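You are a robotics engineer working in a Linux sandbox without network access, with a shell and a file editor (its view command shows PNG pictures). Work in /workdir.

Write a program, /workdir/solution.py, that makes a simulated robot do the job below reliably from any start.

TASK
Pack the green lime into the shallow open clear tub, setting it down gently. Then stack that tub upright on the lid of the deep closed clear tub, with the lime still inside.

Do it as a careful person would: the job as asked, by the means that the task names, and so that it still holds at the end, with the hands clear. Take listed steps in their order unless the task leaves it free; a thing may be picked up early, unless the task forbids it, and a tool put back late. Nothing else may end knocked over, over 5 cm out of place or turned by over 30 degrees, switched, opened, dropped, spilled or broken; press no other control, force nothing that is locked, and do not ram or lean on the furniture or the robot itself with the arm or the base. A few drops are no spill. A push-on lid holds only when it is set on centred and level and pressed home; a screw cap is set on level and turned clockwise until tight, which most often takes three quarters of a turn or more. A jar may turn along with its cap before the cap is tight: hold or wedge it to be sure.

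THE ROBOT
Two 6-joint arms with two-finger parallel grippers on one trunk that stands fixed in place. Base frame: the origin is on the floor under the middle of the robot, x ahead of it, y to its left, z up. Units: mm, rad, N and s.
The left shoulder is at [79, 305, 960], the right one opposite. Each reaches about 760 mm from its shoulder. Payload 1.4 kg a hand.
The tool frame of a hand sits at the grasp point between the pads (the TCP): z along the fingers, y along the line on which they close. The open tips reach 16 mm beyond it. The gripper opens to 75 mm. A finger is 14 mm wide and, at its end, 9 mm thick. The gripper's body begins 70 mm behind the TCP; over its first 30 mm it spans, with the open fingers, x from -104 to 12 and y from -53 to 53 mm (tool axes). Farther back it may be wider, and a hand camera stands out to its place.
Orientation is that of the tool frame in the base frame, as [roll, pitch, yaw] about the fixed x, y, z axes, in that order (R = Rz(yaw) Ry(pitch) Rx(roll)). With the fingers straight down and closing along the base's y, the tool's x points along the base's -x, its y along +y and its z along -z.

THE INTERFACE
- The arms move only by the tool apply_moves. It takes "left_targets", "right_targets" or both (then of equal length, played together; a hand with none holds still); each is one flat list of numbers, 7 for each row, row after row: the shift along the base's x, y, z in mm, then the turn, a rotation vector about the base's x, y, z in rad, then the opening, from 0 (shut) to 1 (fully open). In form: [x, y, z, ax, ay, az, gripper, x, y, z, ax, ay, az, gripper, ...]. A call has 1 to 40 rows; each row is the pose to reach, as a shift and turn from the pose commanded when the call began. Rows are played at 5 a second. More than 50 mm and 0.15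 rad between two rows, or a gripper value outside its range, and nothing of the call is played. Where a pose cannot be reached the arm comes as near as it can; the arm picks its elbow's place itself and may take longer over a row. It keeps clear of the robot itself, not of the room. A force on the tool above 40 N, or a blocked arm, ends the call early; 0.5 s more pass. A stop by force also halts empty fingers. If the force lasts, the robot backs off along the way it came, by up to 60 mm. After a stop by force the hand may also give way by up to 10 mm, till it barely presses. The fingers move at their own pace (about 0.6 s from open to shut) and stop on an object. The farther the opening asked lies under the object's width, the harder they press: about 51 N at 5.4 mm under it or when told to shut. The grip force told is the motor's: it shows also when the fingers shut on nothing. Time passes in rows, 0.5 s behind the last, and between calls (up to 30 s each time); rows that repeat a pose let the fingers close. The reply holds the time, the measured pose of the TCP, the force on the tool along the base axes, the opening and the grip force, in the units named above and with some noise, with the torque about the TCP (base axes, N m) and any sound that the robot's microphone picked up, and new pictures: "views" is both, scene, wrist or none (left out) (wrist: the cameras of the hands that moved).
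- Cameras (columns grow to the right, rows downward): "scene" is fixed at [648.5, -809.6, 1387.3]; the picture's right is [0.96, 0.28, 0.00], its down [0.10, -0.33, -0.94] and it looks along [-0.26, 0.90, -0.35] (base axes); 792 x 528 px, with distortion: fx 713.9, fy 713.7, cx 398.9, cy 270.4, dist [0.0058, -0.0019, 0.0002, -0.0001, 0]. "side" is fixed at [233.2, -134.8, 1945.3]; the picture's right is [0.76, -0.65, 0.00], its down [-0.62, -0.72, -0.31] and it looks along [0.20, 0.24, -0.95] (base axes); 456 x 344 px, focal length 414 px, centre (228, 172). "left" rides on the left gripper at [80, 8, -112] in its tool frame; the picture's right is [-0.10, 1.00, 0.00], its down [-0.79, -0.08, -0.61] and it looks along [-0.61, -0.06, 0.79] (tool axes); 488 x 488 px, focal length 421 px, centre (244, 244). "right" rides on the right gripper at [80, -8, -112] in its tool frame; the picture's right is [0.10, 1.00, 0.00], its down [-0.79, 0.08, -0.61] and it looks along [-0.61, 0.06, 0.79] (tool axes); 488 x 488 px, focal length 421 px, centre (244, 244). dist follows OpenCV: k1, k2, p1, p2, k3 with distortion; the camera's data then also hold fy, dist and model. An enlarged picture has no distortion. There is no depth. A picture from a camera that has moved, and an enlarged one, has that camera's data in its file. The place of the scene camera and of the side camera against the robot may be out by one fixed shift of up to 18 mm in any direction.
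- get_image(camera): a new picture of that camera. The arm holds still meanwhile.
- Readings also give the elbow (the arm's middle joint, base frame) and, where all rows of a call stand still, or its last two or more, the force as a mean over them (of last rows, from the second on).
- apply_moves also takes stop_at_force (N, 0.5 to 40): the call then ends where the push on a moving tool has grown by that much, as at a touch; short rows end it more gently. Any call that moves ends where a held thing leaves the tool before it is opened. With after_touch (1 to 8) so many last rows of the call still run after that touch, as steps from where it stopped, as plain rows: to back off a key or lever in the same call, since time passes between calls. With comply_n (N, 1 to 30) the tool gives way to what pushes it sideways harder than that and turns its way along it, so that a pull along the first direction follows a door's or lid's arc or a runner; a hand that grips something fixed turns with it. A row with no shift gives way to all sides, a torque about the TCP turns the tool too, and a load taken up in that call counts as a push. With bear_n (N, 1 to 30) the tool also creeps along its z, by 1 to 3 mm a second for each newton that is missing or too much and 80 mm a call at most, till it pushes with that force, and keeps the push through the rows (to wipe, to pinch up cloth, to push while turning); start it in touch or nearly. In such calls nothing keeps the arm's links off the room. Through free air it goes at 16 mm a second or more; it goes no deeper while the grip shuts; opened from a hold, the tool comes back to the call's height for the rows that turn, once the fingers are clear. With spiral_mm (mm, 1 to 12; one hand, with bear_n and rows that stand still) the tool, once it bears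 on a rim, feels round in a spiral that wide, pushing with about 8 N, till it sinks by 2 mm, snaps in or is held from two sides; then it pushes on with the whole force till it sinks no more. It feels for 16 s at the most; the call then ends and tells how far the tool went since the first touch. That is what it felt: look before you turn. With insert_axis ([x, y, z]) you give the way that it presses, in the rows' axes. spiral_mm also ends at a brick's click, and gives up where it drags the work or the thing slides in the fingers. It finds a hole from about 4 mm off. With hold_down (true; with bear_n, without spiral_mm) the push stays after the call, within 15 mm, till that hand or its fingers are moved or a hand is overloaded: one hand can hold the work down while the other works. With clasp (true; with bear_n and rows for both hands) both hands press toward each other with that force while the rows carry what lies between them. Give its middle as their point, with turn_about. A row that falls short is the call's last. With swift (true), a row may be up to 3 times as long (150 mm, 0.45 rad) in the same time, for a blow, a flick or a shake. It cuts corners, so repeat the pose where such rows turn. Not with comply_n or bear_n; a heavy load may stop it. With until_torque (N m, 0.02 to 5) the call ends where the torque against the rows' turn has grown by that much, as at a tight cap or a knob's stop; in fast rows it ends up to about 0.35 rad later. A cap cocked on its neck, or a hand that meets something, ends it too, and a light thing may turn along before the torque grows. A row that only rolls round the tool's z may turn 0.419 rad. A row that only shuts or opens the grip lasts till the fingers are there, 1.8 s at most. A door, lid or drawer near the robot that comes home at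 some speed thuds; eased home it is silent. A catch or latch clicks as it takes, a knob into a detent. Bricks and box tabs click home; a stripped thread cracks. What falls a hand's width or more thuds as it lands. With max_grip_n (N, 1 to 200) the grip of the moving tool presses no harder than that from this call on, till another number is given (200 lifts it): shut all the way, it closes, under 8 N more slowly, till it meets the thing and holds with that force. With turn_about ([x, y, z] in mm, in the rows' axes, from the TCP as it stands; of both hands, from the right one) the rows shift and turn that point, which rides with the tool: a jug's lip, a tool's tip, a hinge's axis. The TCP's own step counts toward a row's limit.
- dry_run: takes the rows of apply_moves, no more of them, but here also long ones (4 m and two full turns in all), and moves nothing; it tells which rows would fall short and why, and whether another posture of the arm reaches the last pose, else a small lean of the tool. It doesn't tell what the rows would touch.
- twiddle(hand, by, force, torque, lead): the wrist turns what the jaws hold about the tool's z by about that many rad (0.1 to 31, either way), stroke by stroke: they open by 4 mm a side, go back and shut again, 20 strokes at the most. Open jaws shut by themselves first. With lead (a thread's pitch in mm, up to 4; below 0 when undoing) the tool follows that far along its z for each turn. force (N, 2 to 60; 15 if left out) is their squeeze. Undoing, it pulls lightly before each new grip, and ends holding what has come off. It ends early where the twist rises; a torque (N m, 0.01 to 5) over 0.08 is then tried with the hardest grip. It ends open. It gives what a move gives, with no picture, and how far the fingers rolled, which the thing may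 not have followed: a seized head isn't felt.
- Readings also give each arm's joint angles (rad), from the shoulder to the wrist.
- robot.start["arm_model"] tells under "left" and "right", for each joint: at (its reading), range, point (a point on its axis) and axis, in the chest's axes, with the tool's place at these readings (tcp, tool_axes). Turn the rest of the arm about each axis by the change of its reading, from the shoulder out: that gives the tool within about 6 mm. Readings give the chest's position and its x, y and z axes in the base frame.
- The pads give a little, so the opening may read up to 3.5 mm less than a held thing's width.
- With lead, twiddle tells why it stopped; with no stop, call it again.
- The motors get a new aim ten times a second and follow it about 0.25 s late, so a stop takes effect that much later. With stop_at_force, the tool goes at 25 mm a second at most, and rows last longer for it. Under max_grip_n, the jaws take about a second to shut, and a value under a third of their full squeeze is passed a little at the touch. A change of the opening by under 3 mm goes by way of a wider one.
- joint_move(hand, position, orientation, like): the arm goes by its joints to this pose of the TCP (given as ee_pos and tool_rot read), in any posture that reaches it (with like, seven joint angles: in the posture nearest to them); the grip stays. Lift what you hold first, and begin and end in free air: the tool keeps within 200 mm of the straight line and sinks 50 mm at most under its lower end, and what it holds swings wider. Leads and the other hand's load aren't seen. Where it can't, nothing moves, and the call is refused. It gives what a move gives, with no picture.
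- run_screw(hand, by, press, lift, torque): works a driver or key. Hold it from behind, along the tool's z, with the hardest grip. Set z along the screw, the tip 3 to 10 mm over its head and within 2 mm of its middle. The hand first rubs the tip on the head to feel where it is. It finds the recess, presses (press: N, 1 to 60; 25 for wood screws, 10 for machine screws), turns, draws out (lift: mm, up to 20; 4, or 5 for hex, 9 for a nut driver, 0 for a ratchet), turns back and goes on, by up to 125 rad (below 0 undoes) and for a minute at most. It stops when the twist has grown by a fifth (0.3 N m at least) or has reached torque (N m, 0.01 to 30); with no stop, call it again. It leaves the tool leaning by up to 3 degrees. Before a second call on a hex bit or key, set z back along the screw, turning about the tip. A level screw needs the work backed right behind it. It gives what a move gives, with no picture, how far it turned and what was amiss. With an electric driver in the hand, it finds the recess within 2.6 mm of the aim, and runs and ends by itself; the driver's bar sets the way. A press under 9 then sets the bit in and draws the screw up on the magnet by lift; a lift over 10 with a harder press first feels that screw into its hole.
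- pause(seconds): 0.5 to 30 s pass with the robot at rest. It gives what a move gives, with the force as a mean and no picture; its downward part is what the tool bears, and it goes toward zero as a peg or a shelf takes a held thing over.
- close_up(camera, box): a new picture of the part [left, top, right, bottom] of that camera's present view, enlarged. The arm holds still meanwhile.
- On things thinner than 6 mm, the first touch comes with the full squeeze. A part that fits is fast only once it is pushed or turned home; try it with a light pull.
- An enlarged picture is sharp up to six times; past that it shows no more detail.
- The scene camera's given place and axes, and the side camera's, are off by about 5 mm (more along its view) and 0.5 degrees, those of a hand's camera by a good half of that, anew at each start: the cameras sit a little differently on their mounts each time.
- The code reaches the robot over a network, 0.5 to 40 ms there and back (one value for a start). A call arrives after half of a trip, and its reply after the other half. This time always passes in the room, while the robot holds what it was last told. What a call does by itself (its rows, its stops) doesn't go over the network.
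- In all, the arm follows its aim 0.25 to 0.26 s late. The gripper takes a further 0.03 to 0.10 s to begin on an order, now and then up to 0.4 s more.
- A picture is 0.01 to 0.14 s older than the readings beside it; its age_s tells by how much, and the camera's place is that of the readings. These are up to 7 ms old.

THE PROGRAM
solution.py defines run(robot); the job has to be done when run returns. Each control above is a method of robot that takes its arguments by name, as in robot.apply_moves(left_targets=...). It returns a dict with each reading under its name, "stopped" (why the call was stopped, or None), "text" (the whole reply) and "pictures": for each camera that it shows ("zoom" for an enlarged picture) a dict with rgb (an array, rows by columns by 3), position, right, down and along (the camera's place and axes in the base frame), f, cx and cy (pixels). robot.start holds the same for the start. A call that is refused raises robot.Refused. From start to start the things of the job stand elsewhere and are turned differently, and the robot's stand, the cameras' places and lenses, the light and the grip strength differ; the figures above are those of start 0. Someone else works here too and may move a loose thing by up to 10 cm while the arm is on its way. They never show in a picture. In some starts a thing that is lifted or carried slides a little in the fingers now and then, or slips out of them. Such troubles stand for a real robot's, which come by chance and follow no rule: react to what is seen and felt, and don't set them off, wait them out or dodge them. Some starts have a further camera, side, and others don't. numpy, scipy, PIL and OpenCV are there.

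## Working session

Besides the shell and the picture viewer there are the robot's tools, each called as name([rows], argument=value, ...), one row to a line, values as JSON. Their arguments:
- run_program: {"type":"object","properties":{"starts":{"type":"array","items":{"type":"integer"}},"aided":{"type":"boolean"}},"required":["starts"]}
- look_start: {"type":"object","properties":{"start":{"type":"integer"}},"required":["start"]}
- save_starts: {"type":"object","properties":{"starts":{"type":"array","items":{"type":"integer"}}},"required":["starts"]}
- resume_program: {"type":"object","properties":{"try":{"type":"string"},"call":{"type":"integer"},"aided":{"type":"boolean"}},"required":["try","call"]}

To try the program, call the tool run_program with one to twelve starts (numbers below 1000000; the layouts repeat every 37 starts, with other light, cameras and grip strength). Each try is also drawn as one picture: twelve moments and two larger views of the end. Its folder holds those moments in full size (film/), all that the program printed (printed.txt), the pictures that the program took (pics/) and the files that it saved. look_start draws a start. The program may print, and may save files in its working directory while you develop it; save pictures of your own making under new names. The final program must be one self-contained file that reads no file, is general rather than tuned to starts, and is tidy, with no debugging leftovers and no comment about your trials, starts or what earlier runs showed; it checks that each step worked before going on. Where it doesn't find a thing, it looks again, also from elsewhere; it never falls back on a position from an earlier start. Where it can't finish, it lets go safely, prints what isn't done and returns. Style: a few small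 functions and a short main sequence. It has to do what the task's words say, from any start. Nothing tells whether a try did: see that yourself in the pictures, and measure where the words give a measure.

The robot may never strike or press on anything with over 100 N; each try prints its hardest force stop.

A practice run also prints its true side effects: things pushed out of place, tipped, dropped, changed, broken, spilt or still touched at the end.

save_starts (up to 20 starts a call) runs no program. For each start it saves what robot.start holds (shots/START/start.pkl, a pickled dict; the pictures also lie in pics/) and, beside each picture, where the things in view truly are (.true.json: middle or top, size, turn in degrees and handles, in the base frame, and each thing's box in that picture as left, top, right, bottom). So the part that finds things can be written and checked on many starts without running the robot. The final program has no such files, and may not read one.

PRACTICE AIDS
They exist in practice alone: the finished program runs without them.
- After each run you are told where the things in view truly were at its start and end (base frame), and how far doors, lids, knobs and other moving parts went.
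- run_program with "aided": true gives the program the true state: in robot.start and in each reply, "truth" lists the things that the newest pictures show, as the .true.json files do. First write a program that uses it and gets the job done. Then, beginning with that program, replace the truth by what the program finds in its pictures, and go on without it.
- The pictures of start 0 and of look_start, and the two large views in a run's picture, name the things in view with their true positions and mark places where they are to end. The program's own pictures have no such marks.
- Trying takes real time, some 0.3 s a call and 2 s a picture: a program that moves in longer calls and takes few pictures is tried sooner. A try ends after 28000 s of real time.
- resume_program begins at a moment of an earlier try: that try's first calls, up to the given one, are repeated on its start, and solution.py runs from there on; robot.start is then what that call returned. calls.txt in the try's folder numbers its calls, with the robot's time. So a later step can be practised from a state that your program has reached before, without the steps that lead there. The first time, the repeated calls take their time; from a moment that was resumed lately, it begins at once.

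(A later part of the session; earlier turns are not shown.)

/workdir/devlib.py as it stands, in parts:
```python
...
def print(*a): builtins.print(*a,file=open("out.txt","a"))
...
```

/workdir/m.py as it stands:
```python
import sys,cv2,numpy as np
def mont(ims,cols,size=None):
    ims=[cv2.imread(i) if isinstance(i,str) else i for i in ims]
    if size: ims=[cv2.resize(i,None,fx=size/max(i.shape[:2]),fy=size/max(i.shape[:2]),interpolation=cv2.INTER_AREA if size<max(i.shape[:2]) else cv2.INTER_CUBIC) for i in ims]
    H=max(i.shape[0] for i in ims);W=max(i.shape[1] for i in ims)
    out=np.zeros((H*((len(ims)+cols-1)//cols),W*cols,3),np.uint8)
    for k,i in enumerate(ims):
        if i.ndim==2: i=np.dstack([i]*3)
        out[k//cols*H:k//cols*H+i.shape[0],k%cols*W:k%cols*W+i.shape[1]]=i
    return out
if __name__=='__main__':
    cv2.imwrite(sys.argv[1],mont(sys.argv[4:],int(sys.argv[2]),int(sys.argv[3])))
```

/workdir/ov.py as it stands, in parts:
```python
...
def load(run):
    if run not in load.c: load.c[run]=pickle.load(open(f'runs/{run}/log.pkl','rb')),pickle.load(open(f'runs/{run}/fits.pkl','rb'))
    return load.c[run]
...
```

```bash
cd /workdir; cat runs/025_start31/out.txt | cut -c1-230; cat lg.py; cat sm.sh
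```

```text
  4 shal 0.72  sp130 true [598.0, 9.0, 932.0] y-124.0 t0 err [5.3 4.8 9.7] slant 2.4
round [598.1  18.7 900. ] 0.0007007651139000314 None
  15 shal 0.45  sp130 true [598.0, 9.0, 932.0] y-124.0 t0 err [1.  6.  2.4] slant 0.2
  17 shal 0.35  sp15 true [598.0, 9.0, 932.0] y-124.0 t0 err [ 3.6  1.6 -1.3] slant 0.9
   put lag -1.8
  26 shal 0.76  sp130 true [596.0, 10.0, 932.0] y-124.0 t0 err [-0.3  8.3 -0.1] slant 0.3
round [596.5  18.6 900. ] 1.9090959104164224e-06 [ 1. -4. 27.]
  29 deep 0.48  sp130 true [590.0, 230.0, 950.0] y-90.0 t0 err [ -4.8 -20.1 -31.3] slant 7.0
  31 deep 0.45  sp130 true [590.0, 230.0, 950.0] y-90.0 t0 err [-17.2  -0.5 -36.9] slant 6.0
   plan right [ 20.1 -75.4  40.9] [571.9 -44.4 900. ] (0, 0)
  33 shal 0.40  sp130 true [596.0, 10.0, 932.0] y-124.0 t0 err [11.9 11.7 -9.4] slant 1.9
  35 shal 0.75  sp130 true [596.0, 10.0, 932.0] y-124.0 t0 err [0.7 6.7 1.3] slant 0.1
  38 shal 0.46  sp30 true [596.0, 10.0, 932.0] y-124.0 t0 err [18.9  7.9  0.5] slant 0.1
  43 shal 0.40  sp30 true [597.0, 11.0, 957.0] y-124.0 t2 err [18.7  7.8 -0.7] slant 2.2
   held off 5.6 ang 0.3
  45 shal 0.40  sp30 true [595.0, 10.0, 959.0] y-125.0 t1 err [18.3  8.  -0.1] slant 1.0
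   held off 1.6 ang 0.4
  56 shal 0.74  sp130 true [571.0, -43.0, 932.0] y-91.0 t0 err [ 1.   7.4 -1.8] slant 0.2
round [572.6 -35.8 900. ] 8.537736462515939e-07 [ 2. -4. 27.]
  59 deep 0.50  sp130 true [590.0, 230.0, 950.0] y-90.0 t0 err [14.2  5.7 15.4] slant 1.5
  61 deep 0.50  sp130 true [590.0, 230.0, 950.0] y-90.0 t0 err [ 9.4  0.8 14. ] slant 1.7
   plan left [24.9 76.7 40.9] [ 595.2  232.7 1015. ] (-25, 25)
  64 shal 0.70  sp130 true [571.0, -43.0, 932.0] y-91.0 t0 err [ 1.   5.  -2.4] slant 1.3
  66 shal 0.59  sp130 true [571.0, -43.0, 932.0] y-91.0 t0 err [15.   9.3  1.5] slant 0.9
  68 shal 0.76  sp30 true [571.0, -43.0, 932.0] y-91.0 t0 err [-4.   6.4  0.5] slant 0.1
  73 shal 0.77  sp30 true [576.0, -49.0, 933.0] y-88.0 t0 err [-3.2  6.4  0.1] slant 0.3
   held off 26.8 ang 3.4
TROUBLE 80 the tub slid in the fingers
  83 shal 0.73  sp130 true [572.0, -44.0, 932.0] y-92.0 t0 err [-1.4  5.8  1.6] slant 1.0
round [573.8 -38.7 900. ] 5.620010017191656e-05 [ 0. -2. 27.]
  86 deep 0.51  sp130 true [590.0, 230.0, 950.0] y-90.0 t0 err [10.2  8.4 -1.6] slant 0.2
  88 deep 0.52  sp130 true [590.0, 230.0, 950.0] y-90.0 t0 err [11.1  3.8 -0.8] slant 0.4
   plan left [29.1 77.5 40.9] [ 600.2  233.2 1015. ] (-30, 0)
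  91 shal 0.72  sp130 true [572.0, -44.0, 932.0] y-92.0 t0 err [ 2.1  2.6 -3.2] slant 0.8
  93 shal 0.56  sp130 true [572.0, -44.0, 932.0] y-92.0 t0 err [15.   9.9  1. ] slant 0.6
  95 shal 0.78  sp30 true [572.0, -44.0, 932.0] y-92.0 t0 err [-1.1  3.4  0.4] slant 0.0
  100 shal 0.72  sp30 true [574.0, -42.0, 955.0] y-89.0 t2 err [-1.2  4.3 -0.2] slant 2.0
   held off 8.1 ang 3.6
  102 shal 0.57  sp30 true [543.0, -45.0, 1075.0] y-92.0 t2 err [0.5 3.  5.5] slant 2.5
   held off 4.8 ang 1.1
  105 deep 0.46  sp130 true [590.0, 230.0, 950.0] y-90.0 t0 err [-2.8  4.   9.5] slant 0.5
  106 shal 0.57  sp40 true [584.0, 243.0, 1061.0] y-90.0 t8 err [-0.5  5.  -2.6] slant 8.3
  106 deep 0.49  sp15 true [590.0, 230.0, 950.0] y-90.0 t0 err [-0.8  3.4 -0.5] slant 0.6
   seat along -20.7 across -3.8 gap 11.6 ang 7.8 lime [ 2. -2. 27.] seen True
  108 shal 0.63  sp40 true [588.0, 228.0, 1067.0] y-90.0 t2 err [-0.4  4.4 -2.4] slant 2.3
  108 deep 0.49  sp15 true [590.0, 230.0, 950.0] y-90.0 t0 err [-0.8  3.9 -1.3] slant 0.3
   seat along -0.6 across 0.3 gap 18.4 ang 2.0 lime [ 2. -3. 27.] seen True
  110 shal 0.65  sp40 true [591.0, 229.0, 1050.0] y-90.0 t1 err [-0.4  4.2 -2.2] slant 1.0
  110 deep 0.50  sp15 true [590.0, 230.0, 950.0] y-90.0 t0 err [-0.8  3.7 -1.5] slant 0.1
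   seat along -0.2 across 2.8 gap 1.8 ang 1.0 lime [ 2. -3. 27.] seen True
  117 shal 0.37  sp130 true [600.0, 228.0, 1047.0] y-91.0 t11 err [19.2  8.3 -2.9] slant 13.4
round [ 611.8  234.9 1012.5] 13.367320060957928 [-32. -52.  27.]
  120 deep 0.42  sp50 true [590.0, 230.0, 950.0] y-90.0 t0 err [-1.3  5.2  0.4] slant 0.8
  121 shal 0.56  sp50 true [600.0, 228.0, 1047.0] y-91.0 t11 err [-1.7  4.2 -1.5] slant 10.8
   stack [  0.6   4.  113.6] 10.841022811875593
TROUBLE 121 no hand can take the shallow tub from where it is
  126 shal 0.44  sp130 true [600.0, 228.0, 1047.0] y-91.0 t11 err [20.3  6.1 -3. ] slant 12.2
round [ 613.6  232.8 1012.3] 12.18806932155845 [-31. -45.  27.]
  130 deep 0.42  sp50 true [590.0, 230.0, 950.0] y-90.0 t0 err [-2.4  4.7 -2.6] slant 0.6
  131 shal 0.55  sp50 true [600.0, 228.0, 1047.0] y-91.0 t11 err [-1.6  3.9  1.1] slant 10.6
   stack [  1.4   4.1 116.1] 10.552327033650652
TROUBLE 131 no hand can take the shallow tub from where it is
  135 shal 0.44  sp130 true [600.0, 228.0, 1047.0] y-91.0 t11 err [20.1  6.8 -3.6] slant 12.1
round [ 613.4  233.6 1011.6] 12.083634593375066 [-31. -43.  27.]
   # 137  ["right hand out of reach, approached as far as the arm can: row 38 (row 38: the arm can't take that pose from this posture; short by 7.0 mm and 0.052 r"]
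  139 deep 0.43  sp50 true [590.0, 230.0, 950.0] y-90.0 t0 err [-2.3  1.7 -1.2] slant 0.1
  140 shal 0.57  sp50 true [600.0, 228.0, 1047.0] y-91.0 t11 err [-2.9  2.9  0.5] slant 11.0
   stack [  1.5   3.6 115.6] 10.98902013371921
TROUBLE 140 no hand can take the shallow tub from where it is
  145 shal 0.46  sp130 true [600.0, 228.0, 1047.0] y-91.0 t11 err [20.5  6.4 -3.3] slant 12.0
round [ 613.9  233.2 1012. ] 11.989609801098139 [-32. -45.  27.]
TROUBLE 148 the right hand did not get there
TROUBLE 150 the right hand did not get there
  153 shal 0.43  sp130 true [600.0, 228.0, 1047.0] y-91.0 t11 err [19.7  6.1 -2.9] slant 12.0
round [ 613.   232.9 1012.3] 12.006322136653926 [-31. -44.  27.]
  157 deep 0.39  sp50 true [590.0, 230.0, 950.0] y-90.0 t0 err [-1.6  2.6  0. ] slant 1.0
  158 shal 0.54  sp50 true [600.0, 228.0, 1047.0] y-91.0 t11 err [-0.6  1.6  1.7] slant 10.9
   stack [  0.4   3.8 116.8] 10.859734686574368
TROUBLE 158 no hand can take the shallow tub from where it is
END 158 605.1
import pickle,sys,numpy as np
np.set_printoptions(suppress=True,linewidth=200,precision=1)
log=pickle.load(open(sys.argv[1]+'/log.pkl','rb'))
for i in range(int(sys.argv[2]),min(len(log),int(sys.argv[3])+1)):
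    n,k,r=log[i]; s=[x for x in('left','right') if x+'_targets' in k]; o=''
    if s: s=s[0]; o=f"{s} rows {len(k[s+'_targets'])//7} {np.array(r[s+'_ee_pos'])} gap {r[s+'_finger_gap']} F {np.array(r[s+'_contact_force'])} t {r['time']} {(r['stopped'] or '')[:60]}"
    else: o=str(k)
    print(i,o,*[f"{t['name']} {t['centre']} t{t.get('tilt')}" for t in r.get('truth',[]) if t['name'] in('lime','leaf tub')])
for d in runs/$1_*; do echo "${d##*_}: $(grep -c seat $d/out.txt) seats; $(grep -c plan $d/out.txt) plans; $(grep 'put lag' $d/out.txt | tr -d '\n'); $(grep stack $d/out.txt | cut -c1-36 | tr -d '\n') $(grep END $d/out.txt)"; grep "TROUBLE\|#\|NONE" $d/out.txt | cut -c1-140 | head -8; done
cat runs/$1_*/out.txt | awk '$2=="shal"||$2=="deep"{ if($4!="NONE"){k=$2" "$4; if(!(k in m)||$3<m[k])m[k]=$3}} END{for(k in m)printf "%s min %s; ",k,m[k]; print ""}'
```

```bash
cd /workdir; cat runs/025_start7/out.txt | cut -c1-200 | grep -v '^  [0-9]* deep' | head -90
```

```text
  4 shal 0.53  sp130 true [476.0, -69.0, 932.0] y-168.0 t0 err [-8.8 -4.  -2.7] slant 2.0
  6 shal 0.77  sp130 true [476.0, -69.0, 932.0] y-168.0 t0 err [-5.  -3.7  1.1] slant 0.3
round [471.2 -73.5 900. ] 2.2588727439225506e-06 None
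  17 shal 0.57  sp130 true [476.0, -69.0, 932.0] y-168.0 t0 err [-5.2 -3.2  0.3] slant 0.3
  19 shal 0.40  sp15 true [476.0, -69.0, 932.0] y-168.0 t0 err [-4.2 -3.6  0.7] slant 0.4
   put lag -1.2
  27 shal 0.77  sp130 true [476.0, -69.0, 932.0] y-169.0 t0 err [-6.7 -2.2  0.6] slant 0.1
round [469.7 -71.4 900. ] 1.4787793334710982e-06 [ 3.  1. 27.]
   plan left [26.3 69.3 40.9] [ 538.9  235.6 1015. ] (0, 0)
  35 shal 0.74  sp130 true [476.0, -69.0, 932.0] y-169.0 t0 err [ 1.4 -1.7  1. ] slant 0.7
  37 shal 0.67  sp130 true [476.0, -69.0, 932.0] y-169.0 t0 err [ -6.  -10.8   3.8] slant 1.1
  39 shal 0.78  sp30 true [476.0, -69.0, 932.0] y-169.0 t0 err [-1.2 -0.9  0.7] slant 0.1
  44 shal 0.71  sp30 true [466.0, -60.0, 950.0] y-172.0 t4 err [-1.4 -1.  -0.1] slant 3.8
   held off 7.9 ang 2.6
  46 shal 0.52  sp30 true [475.0, -65.0, 1085.0] y-169.0 t1 err [-1.5 -0.7  0. ] slant 0.6
   held off 3.3 ang 0.5
  50 shal 0.63  sp40 true [547.0, 242.0, 1077.0] y-178.0 t4 err [-0.2 -3.5 23.2] slant 5.5
   seat along -0.8 across 3.4 gap 54.1 ang 5.3 lime [ 6.  3. 27.] seen True
  52 shal 0.65  sp40 true [554.0, 238.0, 1049.0] y-180.0 t4 err [ 0.2 -2.5 23.2] slant 3.1
   seat along 7.7 across -3.4 gap 26.0 ang 4.0 lime [ 6.  5. 27.] seen True
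  54 shal 0.66  sp40 true [553.0, 238.0, 1049.0] y-179.0 t4 err [ 0.2 -2.3 22.6] slant 3.0
   seat along 5.8 across -5.7 gap 29.7 ang 3.6 lime [ 6.  2. 27.] seen True
  56 shal 0.64  sp40 true [552.0, 238.0, 1049.0] y-179.0 t4 err [ 0.7 -1.9 22.5] slant 3.1
   seat along 5.6 across -4.6 gap 28.3 ang 3.7 lime [ 6.  3. 27.] seen True
  58 shal 0.65  sp40 true [552.0, 241.0, 1050.0] y-178.0 t6 err [ 0.5 -2.7 22.5] slant 4.5
   seat along 4.4 across -7.6 gap 33.9 ang 4.4 lime [ 7.  6. 27.] seen True
  60 shal 0.59  sp40 true [551.0, 246.0, 1051.0] y-178.0 t13 err [ 0.6 -2.6 23.1] slant 11.2
   seat along 2.1 across 0.2 gap 30.8 ang 10.5 lime [-1. 20. 27.] seen True
TROUBLE 72 the left hand did not get there
  75 shal 0.71  sp130 true [478.0, -69.0, 932.0] y-171.0 t0 err [-6.4  0.7 19.1] slant 1.6
round [472.2 -72.9 900. ] 0.00019050443278476585 [47.  6. 27.]
   plan left [26.5 69.2 40.9] [ 556.6  235.  1015. ] (0, 0)
  83 shal 0.72  sp130 true [478.0, -69.0, 932.0] y-171.0 t0 err [ 3.1 -4.9  0.4] slant 0.4
  85 shal 0.66  sp130 true [478.0, -69.0, 932.0] y-171.0 t0 err [ 12.7 -12.1  -9.7] slant 5.4
  87 shal 0.77  sp30 true [478.0, -69.0, 932.0] y-171.0 t0 err [ 1.9 -3.4  0.5] slant 0.0
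  92 shal 0.70  sp30 true [465.0, -56.0, 946.0] y-174.0 t5 err [ 2.2 -2.8  0.2] slant 4.7
   held off 11.6 ang 3.6
  94 shal 0.52  sp30 true [483.0, -71.0, 1086.0] y-171.0 t1 err [ 1.9 -3.  -0.2] slant 0.6
   held off 3.2 ang 0.6
  98 shal 0.60  sp40 true [555.0, 228.0, 1088.0] y-178.0 t5 err [  0.8 -11.2  -7.3] slant 6.8
   seat along 7.0 across -29.8 gap 32.7 ang 7.4 lime [44. 14. 27.] seen True
  100 shal 0.66  sp40 true [523.0, 220.0, 1059.0] y178.0 t2 err [  0.7 -12.5  -6.4] slant 0.2
   seat along -5.3 across 4.1 gap 10.7 ang 1.9 lime [41.  7. 27.] seen True
  102 shal 0.68  sp40 true [526.0, 222.0, 1058.0] y179.0 t1 err [  1.1 -12.7  -7.4] slant 1.8
   seat along 1.1 across -1.6 gap 2.7 ang 1.9 lime [42.  9. 27.] seen True
  104 shal 0.69  sp40 true [525.0, 223.0, 1050.0] y-180.0 t1 err [  1.2 -12.1  -7.3] slant 0.8
   seat along -1.8 across 1.3 gap 0.6 ang 2.0 lime [41.  7. 27.] seen True
  111 shal 0.67  sp130 true [524.0, 223.0, 1047.0] y-180.0 t2 err [-8.2 11.9 -4.2] slant 1.5
round [ 515.9  235.7 1010.3] 1.4929970937502877 [41.  6. 27.]
  116 shal 0.65  sp50 true [524.0, 223.0, 1047.0] y-180.0 t2 err [ 1.1  4.6 -3. ] slant 5.0
   stack [-10.5  13.2 111.6] 5.020364655259017
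END 118 329.3
```

```bash
cd /workdir; cat runs/025_start7/out.txt | cut -c1-200 | grep '^  [0-9]* deep' | head -90; echo; cat runs/025_start15/out.txt | cut -c1-200
```

```text
  30 deep 0.43  sp130 true [540.0, 230.0, 950.0] y-90.0 t0 err [10.5 14.9 19.3] slant 4.4
  32 deep 0.47  sp130 true [540.0, 230.0, 950.0] y-90.0 t0 err [13.2 -1.  21.1] slant 5.9
  49 deep 0.47  sp130 true [540.0, 230.0, 950.0] y-90.0 t0 err [  9.9   2.4 -22.1] slant 1.5
  50 deep 0.46  sp15 true [540.0, 230.0, 950.0] y-90.0 t0 err [ 8.9 10.7 -1.3] slant 0.8
  52 deep 0.39  sp15 true [540.0, 230.0, 950.0] y-90.0 t0 err [ 9.1 10.8 -1.2] slant 0.9
  54 deep 0.39  sp15 true [540.0, 230.0, 950.0] y-90.0 t0 err [ 9.7 13.  -5.5] slant 0.9
  56 deep 0.38  sp15 true [540.0, 230.0, 950.0] y-90.0 t0 err [ 9.6 12.1 -4.2] slant 0.7
  58 deep 0.40  sp15 true [540.0, 230.0, 950.0] y-90.0 t0 err [10.5 14.2 -8.9] slant 1.0
  60 deep 0.42  sp15 true [540.0, 230.0, 950.0] y-90.0 t0 err [10.3 11.  -3.7] slant 1.2
  78 deep 0.52  sp130 true [540.0, 230.0, 950.0] y-90.0 t0 err [-6.  11.7 -5.6] slant 2.1
  80 deep 0.43  sp130 true [540.0, 230.0, 950.0] y-90.0 t0 err [-0.7  5.9  3.5] slant 6.4
  97 deep 0.45  sp130 true [540.0, 230.0, 950.0] y-90.0 t0 err [ 0.2 -7.8  9.2] slant 2.8
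  98 deep 0.45  sp15 true [540.0, 230.0, 950.0] y-90.0 t0 err [ -0.7 -19.8   0.7] slant 0.4
  100 deep 0.45  sp15 true [540.0, 230.0, 950.0] y-90.0 t0 err [  0.3 -17.9  -5.8] slant 1.9
  102 deep 0.49  sp15 true [540.0, 230.0, 950.0] y-90.0 t0 err [ -2.3 -20.8   0.3] slant 0.9
  104 deep 0.47  sp15 true [540.0, 230.0, 950.0] y-90.0 t0 err [ -0.4 -18.6  -5.5] slant 2.3
  115 deep 0.34  sp50 true [540.0, 230.0, 950.0] y-90.0 t0 err [  0.5 -19.9  -6.3] slant 7.2

  4 shal 0.49  sp130 true [553.0, -111.0, 932.0] y-97.0 t0 err [ 4.7 20.1 24.4] slant 6.2
  6 shal 0.71  sp130 true [553.0, -111.0, 932.0] y-97.0 t0 err [-0.3  2.4 -0.6] slant 1.2
round [ 553.7 -105.6  900. ] 7.928151457173959e-05 None
  17 shal 0.64  sp130 true [553.0, -111.0, 932.0] y-97.0 t0 err [-1.2  6.2  0.4] slant 0.3
  19 shal 0.38  sp15 true [553.0, -111.0, 932.0] y-97.0 t0 err [0.4 7.7 1.6] slant 0.2
   put lag -2.7
  28 shal 0.72  sp130 true [556.0, -112.0, 932.0] y-97.0 t0 err [-0.1  7.2 -2.3] slant 0.1
round [ 556.  -104.7  900. ] 0.0 [-3. -3. 27.]
  31 deep 0.47  sp130 true [590.0, 280.0, 950.0] y-90.0 t0 err [  3.2 -22.3  -5.4] slant 3.3
  33 deep 0.46  sp130 true [590.0, 280.0, 950.0] y-90.0 t0 err [-10.1 -13.7 -16.4] slant 2.3
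   plan left [31.4 74.3 40.9] [ 585.   271.2 1015. ] (-60, 0)
  36 shal 0.70  sp130 true [556.0, -112.0, 932.0] y-97.0 t0 err [-8.4 -8.  -6.1] slant 2.4
  38 shal 0.61  sp130 true [556.0, -112.0, 932.0] y-97.0 t0 err [-6.1  0.6  9.1] slant 0.6
  40 shal 0.78  sp30 true [556.0, -112.0, 932.0] y-97.0 t0 err [-11.4  -0.1   0.7] slant 0.1
  45 shal 0.72  sp30 true [551.0, -115.0, 949.0] y-97.0 t3 err [-11.2  -0.5   0.1] slant 3.0
   held off 9.1 ang 0.4
  47 shal 0.40  sp30 true [496.0, -112.0, 1088.0] y-97.0 t0 err [-11.2  -3.1   0.2] slant 0.3
   held off 1.5 ang 0.4
  50 deep 0.43  sp130 true [590.0, 280.0, 950.0] y-90.0 t0 err [-12.4  28.6   5.5] slant 4.1
  51 shal 0.57  sp40 true [593.0, 285.0, 1075.0] y-91.0 t6 err [-13.    4.9  18.4] slant 5.5
  51 deep 0.45  sp15 true [590.0, 280.0, 950.0] y-90.0 t0 err [-5.8 13.1 -0.8] slant 0.5
   seat along -2.9 across 0.2 gap 46.8 ang 5.9 lime [ 0. -5. 27.] seen True
  53 shal 0.61  sp40 true [597.0, 283.0, 1048.0] y-89.0 t1 err [-12.6   4.1  18. ] slant 1.1
  53 deep 0.36  sp15 true [590.0, 280.0, 950.0] y-90.0 t0 err [-5.4 14.2 -6.4] slant 2.7
   seat along 0.0 across -11.2 gap 24.5 ang 3.0 lime [ 0. -5. 27.] seen True
  55 shal 0.59  sp40 true [597.0, 285.0, 1049.0] y-90.0 t4 err [-12.7   4.   18.2] slant 4.6
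  55 deep 0.43  sp15 true [590.0, 280.0, 950.0] y-90.0 t0 err [ -2.6  21.4 -19.3] slant 2.3
   seat along -0.8 across -17.9 gap 38.4 ang 2.6 lime [ 4. -6. 27.] seen True
  57 shal 0.58  sp40 true [597.0, 287.0, 1049.0] y-91.0 t5 err [-12.3   4.1  18.5] slant 5.9
  57 deep 0.46  sp15 true [590.0, 280.0, 950.0] y-90.0 t0 err [-4.3 14.1 -6.6] slant 3.0
   seat along 1.4 across -9.0 gap 26.4 ang 3.8 lime [ 6. -6. 27.] seen True
  59 shal 0.45  sp40 true [600.0, 295.0, 1051.0] y-91.0 t13 err [-12.7   3.9  18. ] slant 14.1
  59 deep 0.46  sp15 true [590.0, 280.0, 950.0] y-90.0 t0 err [-5.6 13.6 -0.2] slant 0.9
   seat along 2.9 across -2.1 gap 22.7 ang 14.6 lime [ 0. -5. 27.] seen True
  61 shal 0.56  sp40 true [602.0, 292.0, 1048.0] y-88.0 t3 err [-12.7   3.9  18. ] slant 3.6
  61 deep 0.44  sp15 true [590.0, 280.0, 950.0] y-90.0 t0 err [-4.5 12.6 -5.1] slant 3.9
   seat along 4.6 across -3.4 gap 23.6 ang 2.4 lime [ 4. -6. 27.] seen True
TROUBLE 73 the left hand did not get there
  76 shal 0.69  sp130 true [558.0, -118.0, 932.0] y-99.0 t0 err [-4.1  4.6  3.8] slant 2.0
round [ 557.1 -107.9  900. ] 0.00041854941414814833 [-4. -3. 27.]
  79 deep 0.49  sp130 true [590.0, 280.0, 950.0] y-90.0 t0 err [ 2.  -9.   3.1] slant 0.5
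  81 deep 0.54  sp130 true [590.0, 280.0, 950.0] y-90.0 t0 err [-2.7 -9.9 -3. ] slant 0.9
   plan left [31.3 74.3 40.9] [ 588.3  267.6 1015. ] (-50, 50)
  84 shal 0.69  sp130 true [558.0, -118.0, 932.0] y-99.0 t0 err [-10.3  -6.   -6.9] slant 2.4
  86 shal 0.61  sp130 true [558.0, -118.0, 932.0] y-99.0 t0 err [-5.3 -0.9  4. ] slant 0.9
  88 shal 0.79  sp30 true [558.0, -118.0, 932.0] y-99.0 t0 err [-14.6   1.4   0.7] slant 0.1
  93 shal 0.72  sp30 true [557.0, -124.0, 954.0] y-98.0 t1 err [-14.8   2.3   0.1] slant 1.1
   held off 6.4 ang 0.5
  95 shal 0.41  sp30 true [508.0, -70.0, 1086.0] y-99.0 t1 err [-18.2  -1.3  -0.2] slant 0.7
   held off 1.9 ang 0.6
  98 deep 0.45  sp130 true [590.0, 280.0, 950.0] y-90.0 t0 err [-17.8  28.3   1.4] slant 2.3
  99 shal 0.54  sp40 true [591.0, 291.0, 1071.0] y-91.0 t10 err [-18.    9.7  21.1] slant 11.2
  99 deep 0.46  sp15 true [590.0, 280.0, 950.0] y-90.0 t0 err [-10.4  23.2  -0.7] slant 0.5
   seat along -5.6 across 3.9 gap 45.8 ang 10.8 lime [-3. -5. 27.] seen True
  101 shal 0.58  sp40 true [597.0, 286.0, 1048.0] y-90.0 t2 err [-18.5  10.   21.3] slant 1.7
  101 deep 0.38  sp15 true [590.0, 280.0, 950.0] y-90.0 t0 err [-9.1 23.9 -4. ] slant 1.3
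   seat along 0.6 across -9.5 gap 25.6 ang 2.1 lime [ 1. -6. 27.] seen True
  103 shal 0.57  sp40 true [596.0, 288.0, 1049.0] y-92.0 t5 err [-17.8  10.6  21.3] slant 4.7
  103 deep 0.47  sp15 true [590.0, 280.0, 950.0] y-90.0 t0 err [-9.8 23.7 -2.6] slant 0.5
   seat along 1.0 across -6.3 gap 25.4 ang 5.0 lime [ 5. -6. 27.] seen True
  105 shal 0.60  sp40 true [598.0, 288.0, 1049.0] y-90.0 t3 err [-18.4   9.8  20.8] slant 2.5
  105 deep 0.47  sp15 true [590.0, 280.0, 950.0] y-90.0 t0 err [-8.9 23.  -4.3] slant 3.2
   seat along 1.2 across -10.5 gap 26.1 ang 2.0 lime [ 3. -6. 27.] seen True
  107 shal 0.52  sp40 true [598.0, 292.0, 1050.0] y-92.0 t10 err [-17.4  10.   21. ] slant 9.3
  107 deep 0.44  sp15 true [590.0, 280.0, 950.0] y-90.0 t0 err [-9.6 24.3 -5. ] slant 2.2
   seat along 0.9 across -10.4 gap 28.6 ang 7.6 lime [ 2. -5. 27.] seen True
  109 shal 0.53  sp40 true [601.0, 298.0, 1050.0] y-90.0 t12 err [-17.5  10.3  21. ] slant 11.1
  109 deep 0.46  sp15 true [590.0, 280.0, 950.0] y-90.0 t0 err [-9.4 25.   0.2] slant 2.0
   seat along 5.0 across -0.2 gap 23.9 ang 13.2 lime [-1. -6. 27.] seen True
  111 shal 0.59  sp40 true [602.0, 295.0, 1048.0] y-87.0 t3 err [-17.7   9.7  21.4] slant 2.5
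  111 deep 0.46  sp15 true [590.0, 280.0, 950.0] y-90.0 t0 err [-9.4 22.7 -1.4] slant 0.5
   seat along 5.9 across 1.0 gap 23.3 ang 3.9 lime [ 3. -6. 27.] seen True
TROUBLE 121 the left hand did not get there
  124 shal 0.68  sp130 true [554.0, -121.0, 932.0] y-99.0 t0 err [-3.8 12.5  1.8] slant 0.6
round [ 552.1 -108.8  900. ] 1.024528375501914e-05 [  8. -30.  27.]
  127 deep 0.49  sp130 true [591.0, 280.0, 950.0] y-90.0 t0 err [ 1.6 -9.7 -1.3] slant 0.6
  129 deep 0.52  sp130 true [591.0, 280.0, 950.0] y-90.0 t0 err [ -3.5 -10.1  -4.1] slant 1.3
   plan left [31.9 74.  40.9] [ 584.5  272.4 1015. ] (-60, 0)
  132 shal 0.65  sp130 true [554.0, -121.0, 932.0] y-99.0 t0 err [-11.   -6.5  -6. ] slant 2.8
  134 shal 0.59  sp130 true [554.0, -121.0, 932.0] y-99.0 t0 err [-5.4  4.6  4.2] slant 1.3
  136 shal 0.76  sp30 true [554.0, -121.0, 932.0] y-99.0 t0 err [-17.    2.    0.8] slant 0.0
  141 shal 0.68  sp30 true [556.0, -125.0, 957.0] y-98.0 t2 err [-16.9   2.5  -0.5] slant 2.1
   held off 7.1 ang 0.5
  143 shal 0.42  sp30 true [495.0, -122.0, 1089.0] y-99.0 t0 err [-16.7  -1.9   0.5] slant 0.3
   held off 1.1 ang 0.3
  146 deep 0.47  sp130 true [591.0, 280.0, 950.0] y-90.0 t0 err [-27.3  13.7  22.3] slant 2.9
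  147 shal 0.57  sp40 true [592.0, 281.0, 1071.0] y-91.0 t5 err [-18.2   8.1  -2.4] slant 5.6
  147 deep 0.51  sp15 true [591.0, 280.0, 950.0] y-90.0 t0 err [-18.3   7.2  -0.5] slant 0.3
   seat along 8.8 across -11.4 gap 21.7 ang 5.4 lime [ 11. -32.  27.] seen True
  149 shal 0.58  sp40 true [580.0, 275.0, 1056.0] y-90.0 t0 err [-17.    8.2  -2.8] slant 0.6
  149 deep 0.47  sp15 true [591.0, 280.0, 950.0] y-90.0 t0 err [-18.1   7.2  -0.9] slant 0.2
   seat along -0.4 across 0.4 gap 6.7 ang 0.4 lime [ 10. -31.  27.] seen True
  151 shal 0.59  sp40 true [581.0, 274.0, 1048.0] y-90.0 t0 err [-17.4   8.9  -3.3] slant 0.7
  151 deep 0.49  sp15 true [591.0, 280.0, 950.0] y-90.0 t0 err [-18.6   6.9   0.8] slant 1.5
   seat along 0.6 across -1.3 gap -3.5 ang 1.6 lime [  9. -31.  27.] seen True
  158 shal 0.74  sp130 true [580.0, 274.0, 1047.0] y-90.0 t2 err [  5.2 -10.9   2.8] slant 2.0
round [ 586.3  263.4 1017.3] 2.0272231883186977 [  9. -30.  27.]
  162 deep 0.46  sp50 true [591.0, 280.0, 950.0] y-90.0 t0 err [-16.3   3.5   1.1] slant 1.5
  163 shal 0.68  sp50 true [580.0, 274.0, 1047.0] y-90.0 t2 err [-20.3   2.3  -2.6] slant 1.2
   stack [  4.   -9.1 111.9] 1.177854153315902
END 165 482.9
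```

```bash
cd /workdir; cat ov.py; python ov.py 025_start7:49,50 025_start15:50,51,147
```

```text
# overlay fits: python ov.py run:call ...
import pickle,cv2,numpy as np,sys
from m import mont
from tp import *
def load(run):
    if run not in load.c: load.c[run]=pickle.load(open(f'runs/{run}/log.pkl','rb')),pickle.load(open(f'runs/{run}/fits.pkl','rb'))
    return load.c[run]
load.c={}
def pic(run,c,pose=None):
    log,F=load(run); d=list(log[c][2]['pictures'].values())[0]; p=Picture(d,np.eye(4))
    if pose is not None: p.pose=pose
    return p
def over(p,items,text=''):
    im=np.ascontiguousarray(p.rgb[:,:,::-1]).astype(np.uint8)
    for sh,r in items:
        if r is not None:
            for u in p.project(apply(r,sh.outline(apply(inv(r),p.eye))[0])): cv2.circle(im,(int(u.real),int(u.imag)),1,(0,0,255),-1)
    cv2.putText(im,text,(5,475),0,.6,(0,255,255),2); return im
if __name__=='__main__':
  ims=[]
  for a in sys.argv[1:]:
    run,cs=a.split(':')
    for c in map(int,cs.split(',')):
        fs=[f for f in load(run)[1] if f[0]==c]; p=pic(run,c,fs[0][1] if fs else None)
        ims.append(over(p,[(Deep if f[2][0]=='d' else Shallow,f[6]) for f in fs],f"{run[4:]} {c} "+' '.join(f'{f[2][0]}{f[7]:.2f}' for f in fs)))
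  cv2.imwrite('my/a.png',mont(ims,4))
```

View /workdir/my/a.png

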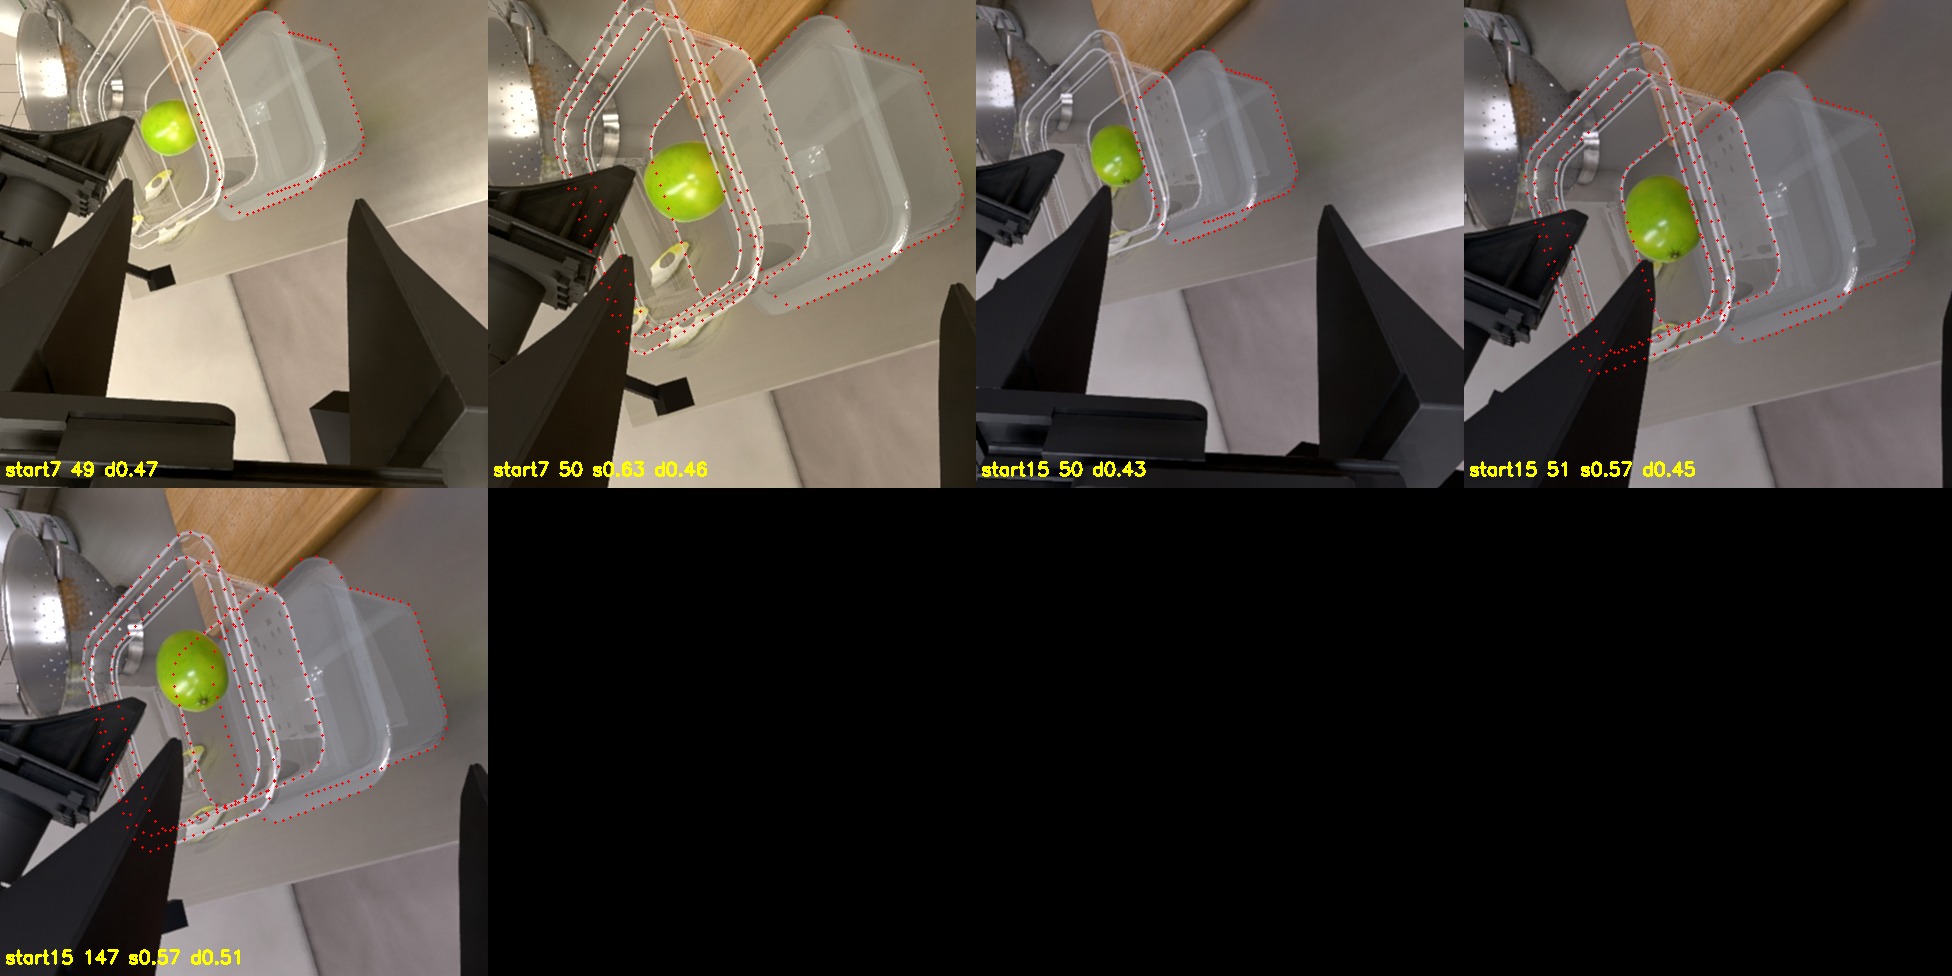

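```bash
cd /workdir; python lg.py runs/025_start31 104 117; python - <<'E'
import pickle
log=pickle.load(open('runs/025_start31/log.pkl','rb'))
for i in (108,110,117):
    for t in log[i][2]['truth']:
        if t['name'] in('lime','leaf tub','clear tub'): print(i,t)
E
```

```text
104 right rows 12 [ 494.9   27.6 1202.9] gap 74.6 F [-3.9 -3.2 -3.8] t 340.6  lime [587.0, 245.0, 1056.0] t8 leaf tub [584.0, 243.0, 1061.0] t8
105 {'camera': 'right'} lime [587.0, 245.0, 1056.0] t8 leaf tub [584.0, 243.0, 1061.0] t8
106 {'camera': 'right', 'box': [0, 0, 356, 356]} lime [587.0, 245.0, 1056.0] t8 leaf tub [584.0, 243.0, 1061.0] t8
107 left rows 7 [ 633.8  304.  1073.8] gap 12.9 F [-6.  -0.4 -3.5] t 347.6  lime [590.0, 229.0, 1062.0] t2 leaf tub [588.0, 228.0, 1067.0] t2
108 {'camera': 'right', 'box': [23, 0, 375, 352]} lime [590.0, 229.0, 1062.0] t2 leaf tub [588.0, 228.0, 1067.0] t2
109 left rows 10 [ 634.2  305.2 1053.2] gap 12.9 F [-0.2 -0.3 -1.9] t 351.9  lime [593.0, 230.0, 1045.0] t1 leaf tub [591.0, 229.0, 1050.0] t1
110 {'camera': 'right', 'box': [38, 0, 384, 346]} lime [593.0, 230.0, 1045.0] t1 leaf tub [591.0, 229.0, 1050.0] t1
111 left rows 8 [ 638.7  303.5 1059. ] gap 42.0 F [ 1.7  1.5 -1. ] t 356.8  lime [639.0, 196.0, 1033.0] t129 leaf tub [600.0, 228.0, 1047.0] t11
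112 left rows 14 [ 534.2  334.9 1129.3] gap 42.0 F [4.3 1.3 1.9] t 360.1  lime [639.0, 196.0, 1033.0] t129 leaf tub [600.0, 228.0, 1047.0] t11
113 left rows 14 [ 303.7  328.9 1105.5] gap 74.7 F [1.1 0.6 1.7] t 363.5  lime [639.0, 196.0, 1033.0] t129 leaf tub [600.0, 228.0, 1047.0] t11
114 right rows 40 [ 302.3 -323.1 1108.8] gap 74.6 F [0.4 0.7 0.7] t 372.1  lime [639.0, 196.0, 1033.0] t129 leaf tub [600.0, 228.0, 1047.0] t11
115 right rows 1 [ 302.3 -323.1 1108.8] gap 74.6 F [ 1.6  0.2 -0.2] t 372.8  lime [639.0, 196.0, 1033.0] t129 leaf tub [600.0, 228.0, 1047.0] t11
116 left rows 22 [ 407.8  291.3 1200.2] gap 74.7 F [2.4 1.8 3.6] t 378.1  lime [639.0, 196.0, 1033.0] t129 leaf tub [600.0, 228.0, 1047.0] t11
117 {'camera': 'left'} lime [639.0, 196.0, 1033.0] t129 leaf tub [600.0, 228.0, 1047.0] t11
108 {'name': 'lime', 'centre': [590.0, 229.0, 1062.0], 'size': [59.0, 48.0, 46.0], 'yaw': 49.0, 'tilt': 2, 'foot_top_z': [1038.0, 1086.0]}
108 {'name': 'leaf tub', 'centre': [588.0, 228.0, 1067.0], 'size': [176.0, 162.0, 65.0], 'yaw': -90.0, 'tilt': 2, 'foot_top_z': [1031.0, 1104.0]}
108 {'name': 'clear tub', 'centre': [590.0, 230.0, 950.0], 'size': [176.0, 162.0, 100.0], 'yaw': -90.0, 'tilt': 0, 'foot_top_z': [900.0, 1000.0]}
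110 {'name': 'lime', 'centre': [593.0, 230.0, 1045.0], 'size': [59.0, 48.0, 46.0], 'yaw': 49.0, 'tilt': 1, 'foot_top_z': [1021.0, 1069.0]}
110 {'name': 'leaf tub', 'centre': [591.0, 229.0, 1050.0], 'size': [176.0, 162.0, 65.0], 'yaw': -90.0, 'tilt': 1, 'foot_top_z': [1017.0, 1084.0]}
110 {'name': 'clear tub', 'centre': [590.0, 230.0, 950.0], 'size': [176.0, 162.0, 100.0], 'yaw': -90.0, 'tilt': 0, 'foot_top_z': [900.0, 1000.0]}
117 {'name': 'lime', 'centre': [639.0, 196.0, 1033.0], 'size': [59.0, 48.0, 46.0], 'yaw': 102.0, 'tilt': 129, 'foot_top_z': [990.0, 1075.0]}
117 {'name': 'leaf tub', 'centre': [600.0, 228.0, 1047.0], 'size': [176.0, 162.0, 65.0], 'yaw': -91.0, 'tilt': 11, 'foot_top_z': [1000.0, 1095.0]}
117 {'name': 'clear tub', 'centre': [590.0, 230.0, 950.0], 'size': [176.0, 162.0, 100.0], 'yaw': -90.0, 'tilt': 0, 'foot_top_z': [900.0, 1000.0]}
```

```bash
cd /workdir; cat > rel.py <<'E'
import pickle,sys,glob,numpy as np
np.set_printoptions(suppress=True,linewidth=200,precision=1)
for d in sorted(sum([glob.glob('runs/'+a) for a in sys.argv[1:]],[])):
    try: log=pickle.load(open(d+'/log.pkl','rb'))
    except: continue
    T={}; last=None; prev=None
    for i,(n,k,r) in enumerate(log):
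        old=dict(T)
        for t in r.get('truth',[]): T[t['name']]=t
        if 'left_targets' in k:
            if last and 8<last['left_finger_gap']<18 and r['left_finger_gap']>30 and old['leaf tub']['centre'][2]>1030:
                a,b=old['leaf tub'],T['leaf tub']; c=np.array(T['clear tub']['centre'])
                rows=np.array(lk['left_targets']).reshape(-1,7)
                print(d[5:],i,'cmd',rows[-1,:3],'went',np.subtract(last['left_ee_pos'],prev['left_ee_pos']),'open',np.subtract(r['left_ee_pos'],last['left_ee_pos']),'tub',a['centre']-c,a['tilt'],'->',b['centre']-c,b['tilt'],'lime',np.subtract(old['lime']['centre'],a['centre'])[:2])
            prev=last; last=r; lk=k
E
python rel.py '022*' '023*' '024*' '025*'
```

```text
022_start11 55 cmd [ -2.6   8.7 -21.2] went [  0.3   6.8 -23.1] open [ 1.9 -0.1  3.9] tub [ 0. -8. 97.] 1 -> [-1. -8. 97.] 2 lime [-1.  8.]
022_start5 80 cmd [ 4.2  0.9 -6. ] went [ 2.1 -1.  -3.9] open [ 3.  -2.8 10.6] tub [-2.  3. 98.] 1 -> [-2.  3. 97.] 2 lime [  2. -25.]
022_start9 77 cmd [ -0.6  -8.1 -43.1] went [  1.   -6.7 -45.2] open [ 1.7 -2.   7. ] tub [ 1. -1. 97.] 0 -> [ 0. -1. 97.] 2 lime [-10.  -2.]
023_start14 54 cmd [  0.5  -2.7 -13.6] went [ 0.9 -2.6 -7.1] open [ 2.5 -0.5  4. ] tub [-1. -4. 98.] 2 -> [-1. -3. 97.] 1 lime [2. 3.]
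023_start16 56 cmd [  0.9  -2.4 -16.7] went [  1.6  -2.9 -12.3] open [ 1.6 -2.6  8.3] tub [ 0. -4. 97.] 1 -> [ 1. -4. 97.] 2 lime [4. 4.]
023_start17 64 cmd [  3.1   1.4 -26.4] went [ 1.8 -1.  -8.2] open [ 2.3 -1.6  3.8] tub [ 1. -7. 98.] 1 -> [ 0. -7. 97.] 2 lime [-3.  9.]
023_start18 56 cmd [-3.7 -0.7 -1.3] went [-0.6 -1.  -3.2] open [-0.2  0.8 -0.6] tub [-2. -4. 98.] 1 -> [-2. -4. 97.] 1 lime [7. 3.]
023_start19 70 cmd [  1.6  -0.5 -16.3] went [  1.2  -2.1 -10.3] open [ 3.2 -3.   4.5] tub [-1. -5. 98.] 1 -> [-2. -5. 97.] 1 lime [4. 1.]
023_start20 52 cmd [ -2.2  -1.9 -15.6] went [ -3.   -1.4 -11.7] open [ 2.8 -1.9  7.8] tub [-4. -1. 97.] 1 -> [-5. -1. 97.] 2 lime [14. -2.]
023_start22 84 cmd [-3.8  2.8 -5.1] went [ -0.6   2.4 -10.5] open [ 1.7 -0.8  4.8] tub [-1. -6. 97.] 1 -> [ 1. -6. 97.] 2 lime [ 7. 14.]
023_start23 50 cmd [ -1.5   0.9 -38.4] went [  1.    0.6 -38.9] open [ 0.9 -2.6  5.9] tub [ 1.  1. 98.] 1 -> [ 2.  0. 97.] 2 lime [  0. -10.]
023_start24 52 cmd [  0.8   6.3 -16.8] went [  1.8   4.1 -11.8] open [ 2.  -0.7  6.1] tub [ 0. -4. 98.] 1 -> [ 1. -3. 97.] 2 lime [2. 2.]
024_start21 76 cmd [ -0.2  -0.9 -11.7] went [-0.7 -0.7 -5.9] open [ 2.6 -0.4  7.6] tub [ 0. -3. 98.] 1 -> [ 0. -3. 97.] 1 lime [0. 3.]
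024_start25 56 cmd [-2.   4.3 -8.4] went [  3.    2.7 -10.6] open [ 1.8 -0.9  9.6] tub [ 0. -5. 98.] 1 -> [ 1. -6. 97.] 2 lime [ 4. -1.]
024_start26 80 cmd [  5.2   4.1 -24.4] went [ 4.3  0.4 -9.3] open [ 4.  -1.1  2.9] tub [-1. -5. 98.] 1 -> [-1. -5. 97.] 1 lime [1. 4.]
024_start27 52 cmd [ -0.9  -3.5 -12.9] went [-1.6 -2.5 -8.3] open [ 2.6 -1.3  7.8] tub [-2. -4. 98.] 1 -> [-3. -4. 97.] 2 lime [4. 4.]
024_start28 82 cmd [  4.    7.3 -28.4] went [  1.7   4.3 -15. ] open [ 1.3 -0.8  0. ] tub [-2. -8. 97.] 1 -> [-3. -8. 97.] 2 lime [ 2. 11.]
024_start29 76 cmd [  3.9   9.4 -24.9] went [ 1.5  5.5 -9.6] open [3.5 0.  4.2] tub [-1. -8. 98.] 2 -> [-2. -8. 97.] 2 lime [0. 1.]
024_start30 50 cmd [ -3.4  -5.1 -32.8] went [ -2.1  -2.  -36.1] open [ 3.  -2.   4.7] tub [ 0.  2. 97.] 0 -> [-1.  2. 97.] 2 lime [-1. -9.]
024_start31 96 cmd [  0.5   0.9 -10.2] went [ 1.7  0.3 -6.4] open [ 2.1 -3.1  6.3] tub [-1. -4. 98.] 1 -> [ 0. -4. 97.] 2 lime [4. 5.]
024_start32 54 cmd [ 0.8 -6.3 -5.8] went [ 1.1 -5.  -4.8] open [ 4.3 -1.9 14. ] tub [-3. -6. 98.] 1 -> [-4. -8. 97.] 2 lime [7. 4.]
024_start33 60 cmd [-1.2 -7.6  0.6] went [ 0.1 -4.7 -4.9] open [ 3.1 -2.5  8.1] tub [-1. -7. 99.] 1 -> [-3. -9. 97.] 2 lime [0. 4.]
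025_start10 88 cmd [ 0.6 -4.4 -9.6] went [-1.1 -3.7 -5. ] open [ 2.6 -2.4  8.5] tub [-4. -3. 98.] 1 -> [-4. -3. 97.] 2 lime [ 4. -1.]
025_start15 152 cmd [  0.7   0.6 -14.2] went [ 0.4 -0.2 -9. ] open [ 2.6 -2.2  7. ] tub [-10.  -6.  98.] 0 -> [-11.  -6.  97.] 2 lime [33. 10.]
025_start30 59 cmd [  0.4   4.9 -15.9] went [ 1.   3.4 -9.9] open [ 3.1 -1.9  8. ] tub [-2. -1. 98.] 1 -> [-1. -1. 98.] 2 lime [  8. -10.]
025_start31 111 cmd [ -0.6   0.7 -17.3] went [  0.4   1.2 -20.6] open [ 4.5 -1.7  5.8] tub [  1.  -1. 100.] 1 -> [10. -2. 97.] 11 lime [2. 1.]
025_start34 57 cmd [  1.9   3.6 -16.5] went [  1.9   2.7 -12.3] open [ 2.4 -3.   7.5] tub [ 1. -2. 98.] 1 -> [ 0. -2. 97.] 2 lime [-4.  1.]
025_start35 60 cmd [  1.3 -10.5  -4. ] went [-0.3 -7.5 -2.4] open [ 2.  -2.4  9.9] tub [-4. -8. 98.] 2 -> [ -6. -13.  97.] 2 lime [5. 9.]
025_start36 53 cmd [ -2.5   8.3 -13.7] went [-2.2  2.8 -5.9] open [ 1.7 -0.3  4.9] tub [-1. -7. 98.] 1 -> [ 1. -6. 97.] 2 lime [6. 6.]
025_start4 53 cmd [  0.1   5.5 -13.9] went [ 1.1  1.4 -8.5] open [ 1.5 -0.8  8.2] tub [-4. -6. 97.] 1 -> [-4. -7. 97.] 1 lime [13. -4.]
025_start6 55 cmd [-1.3 -9.9 -0.7] went [ 1.6 -8.1 -6. ] open [ 1.9 -1.9  6.2] tub [-3. -1. 98.] 1 -> [-3. -2. 97.] 1 lime [11.  2.]
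025_start7 105 cmd [-5.1 -3.6  2. ] went [-2.2 -0.6 -5.6] open [ 2.5 -1.9 12. ] tub [-15.  -7. 100.] 1 -> [-16.  -7.  97.] 2 lime [43.  6.]
```

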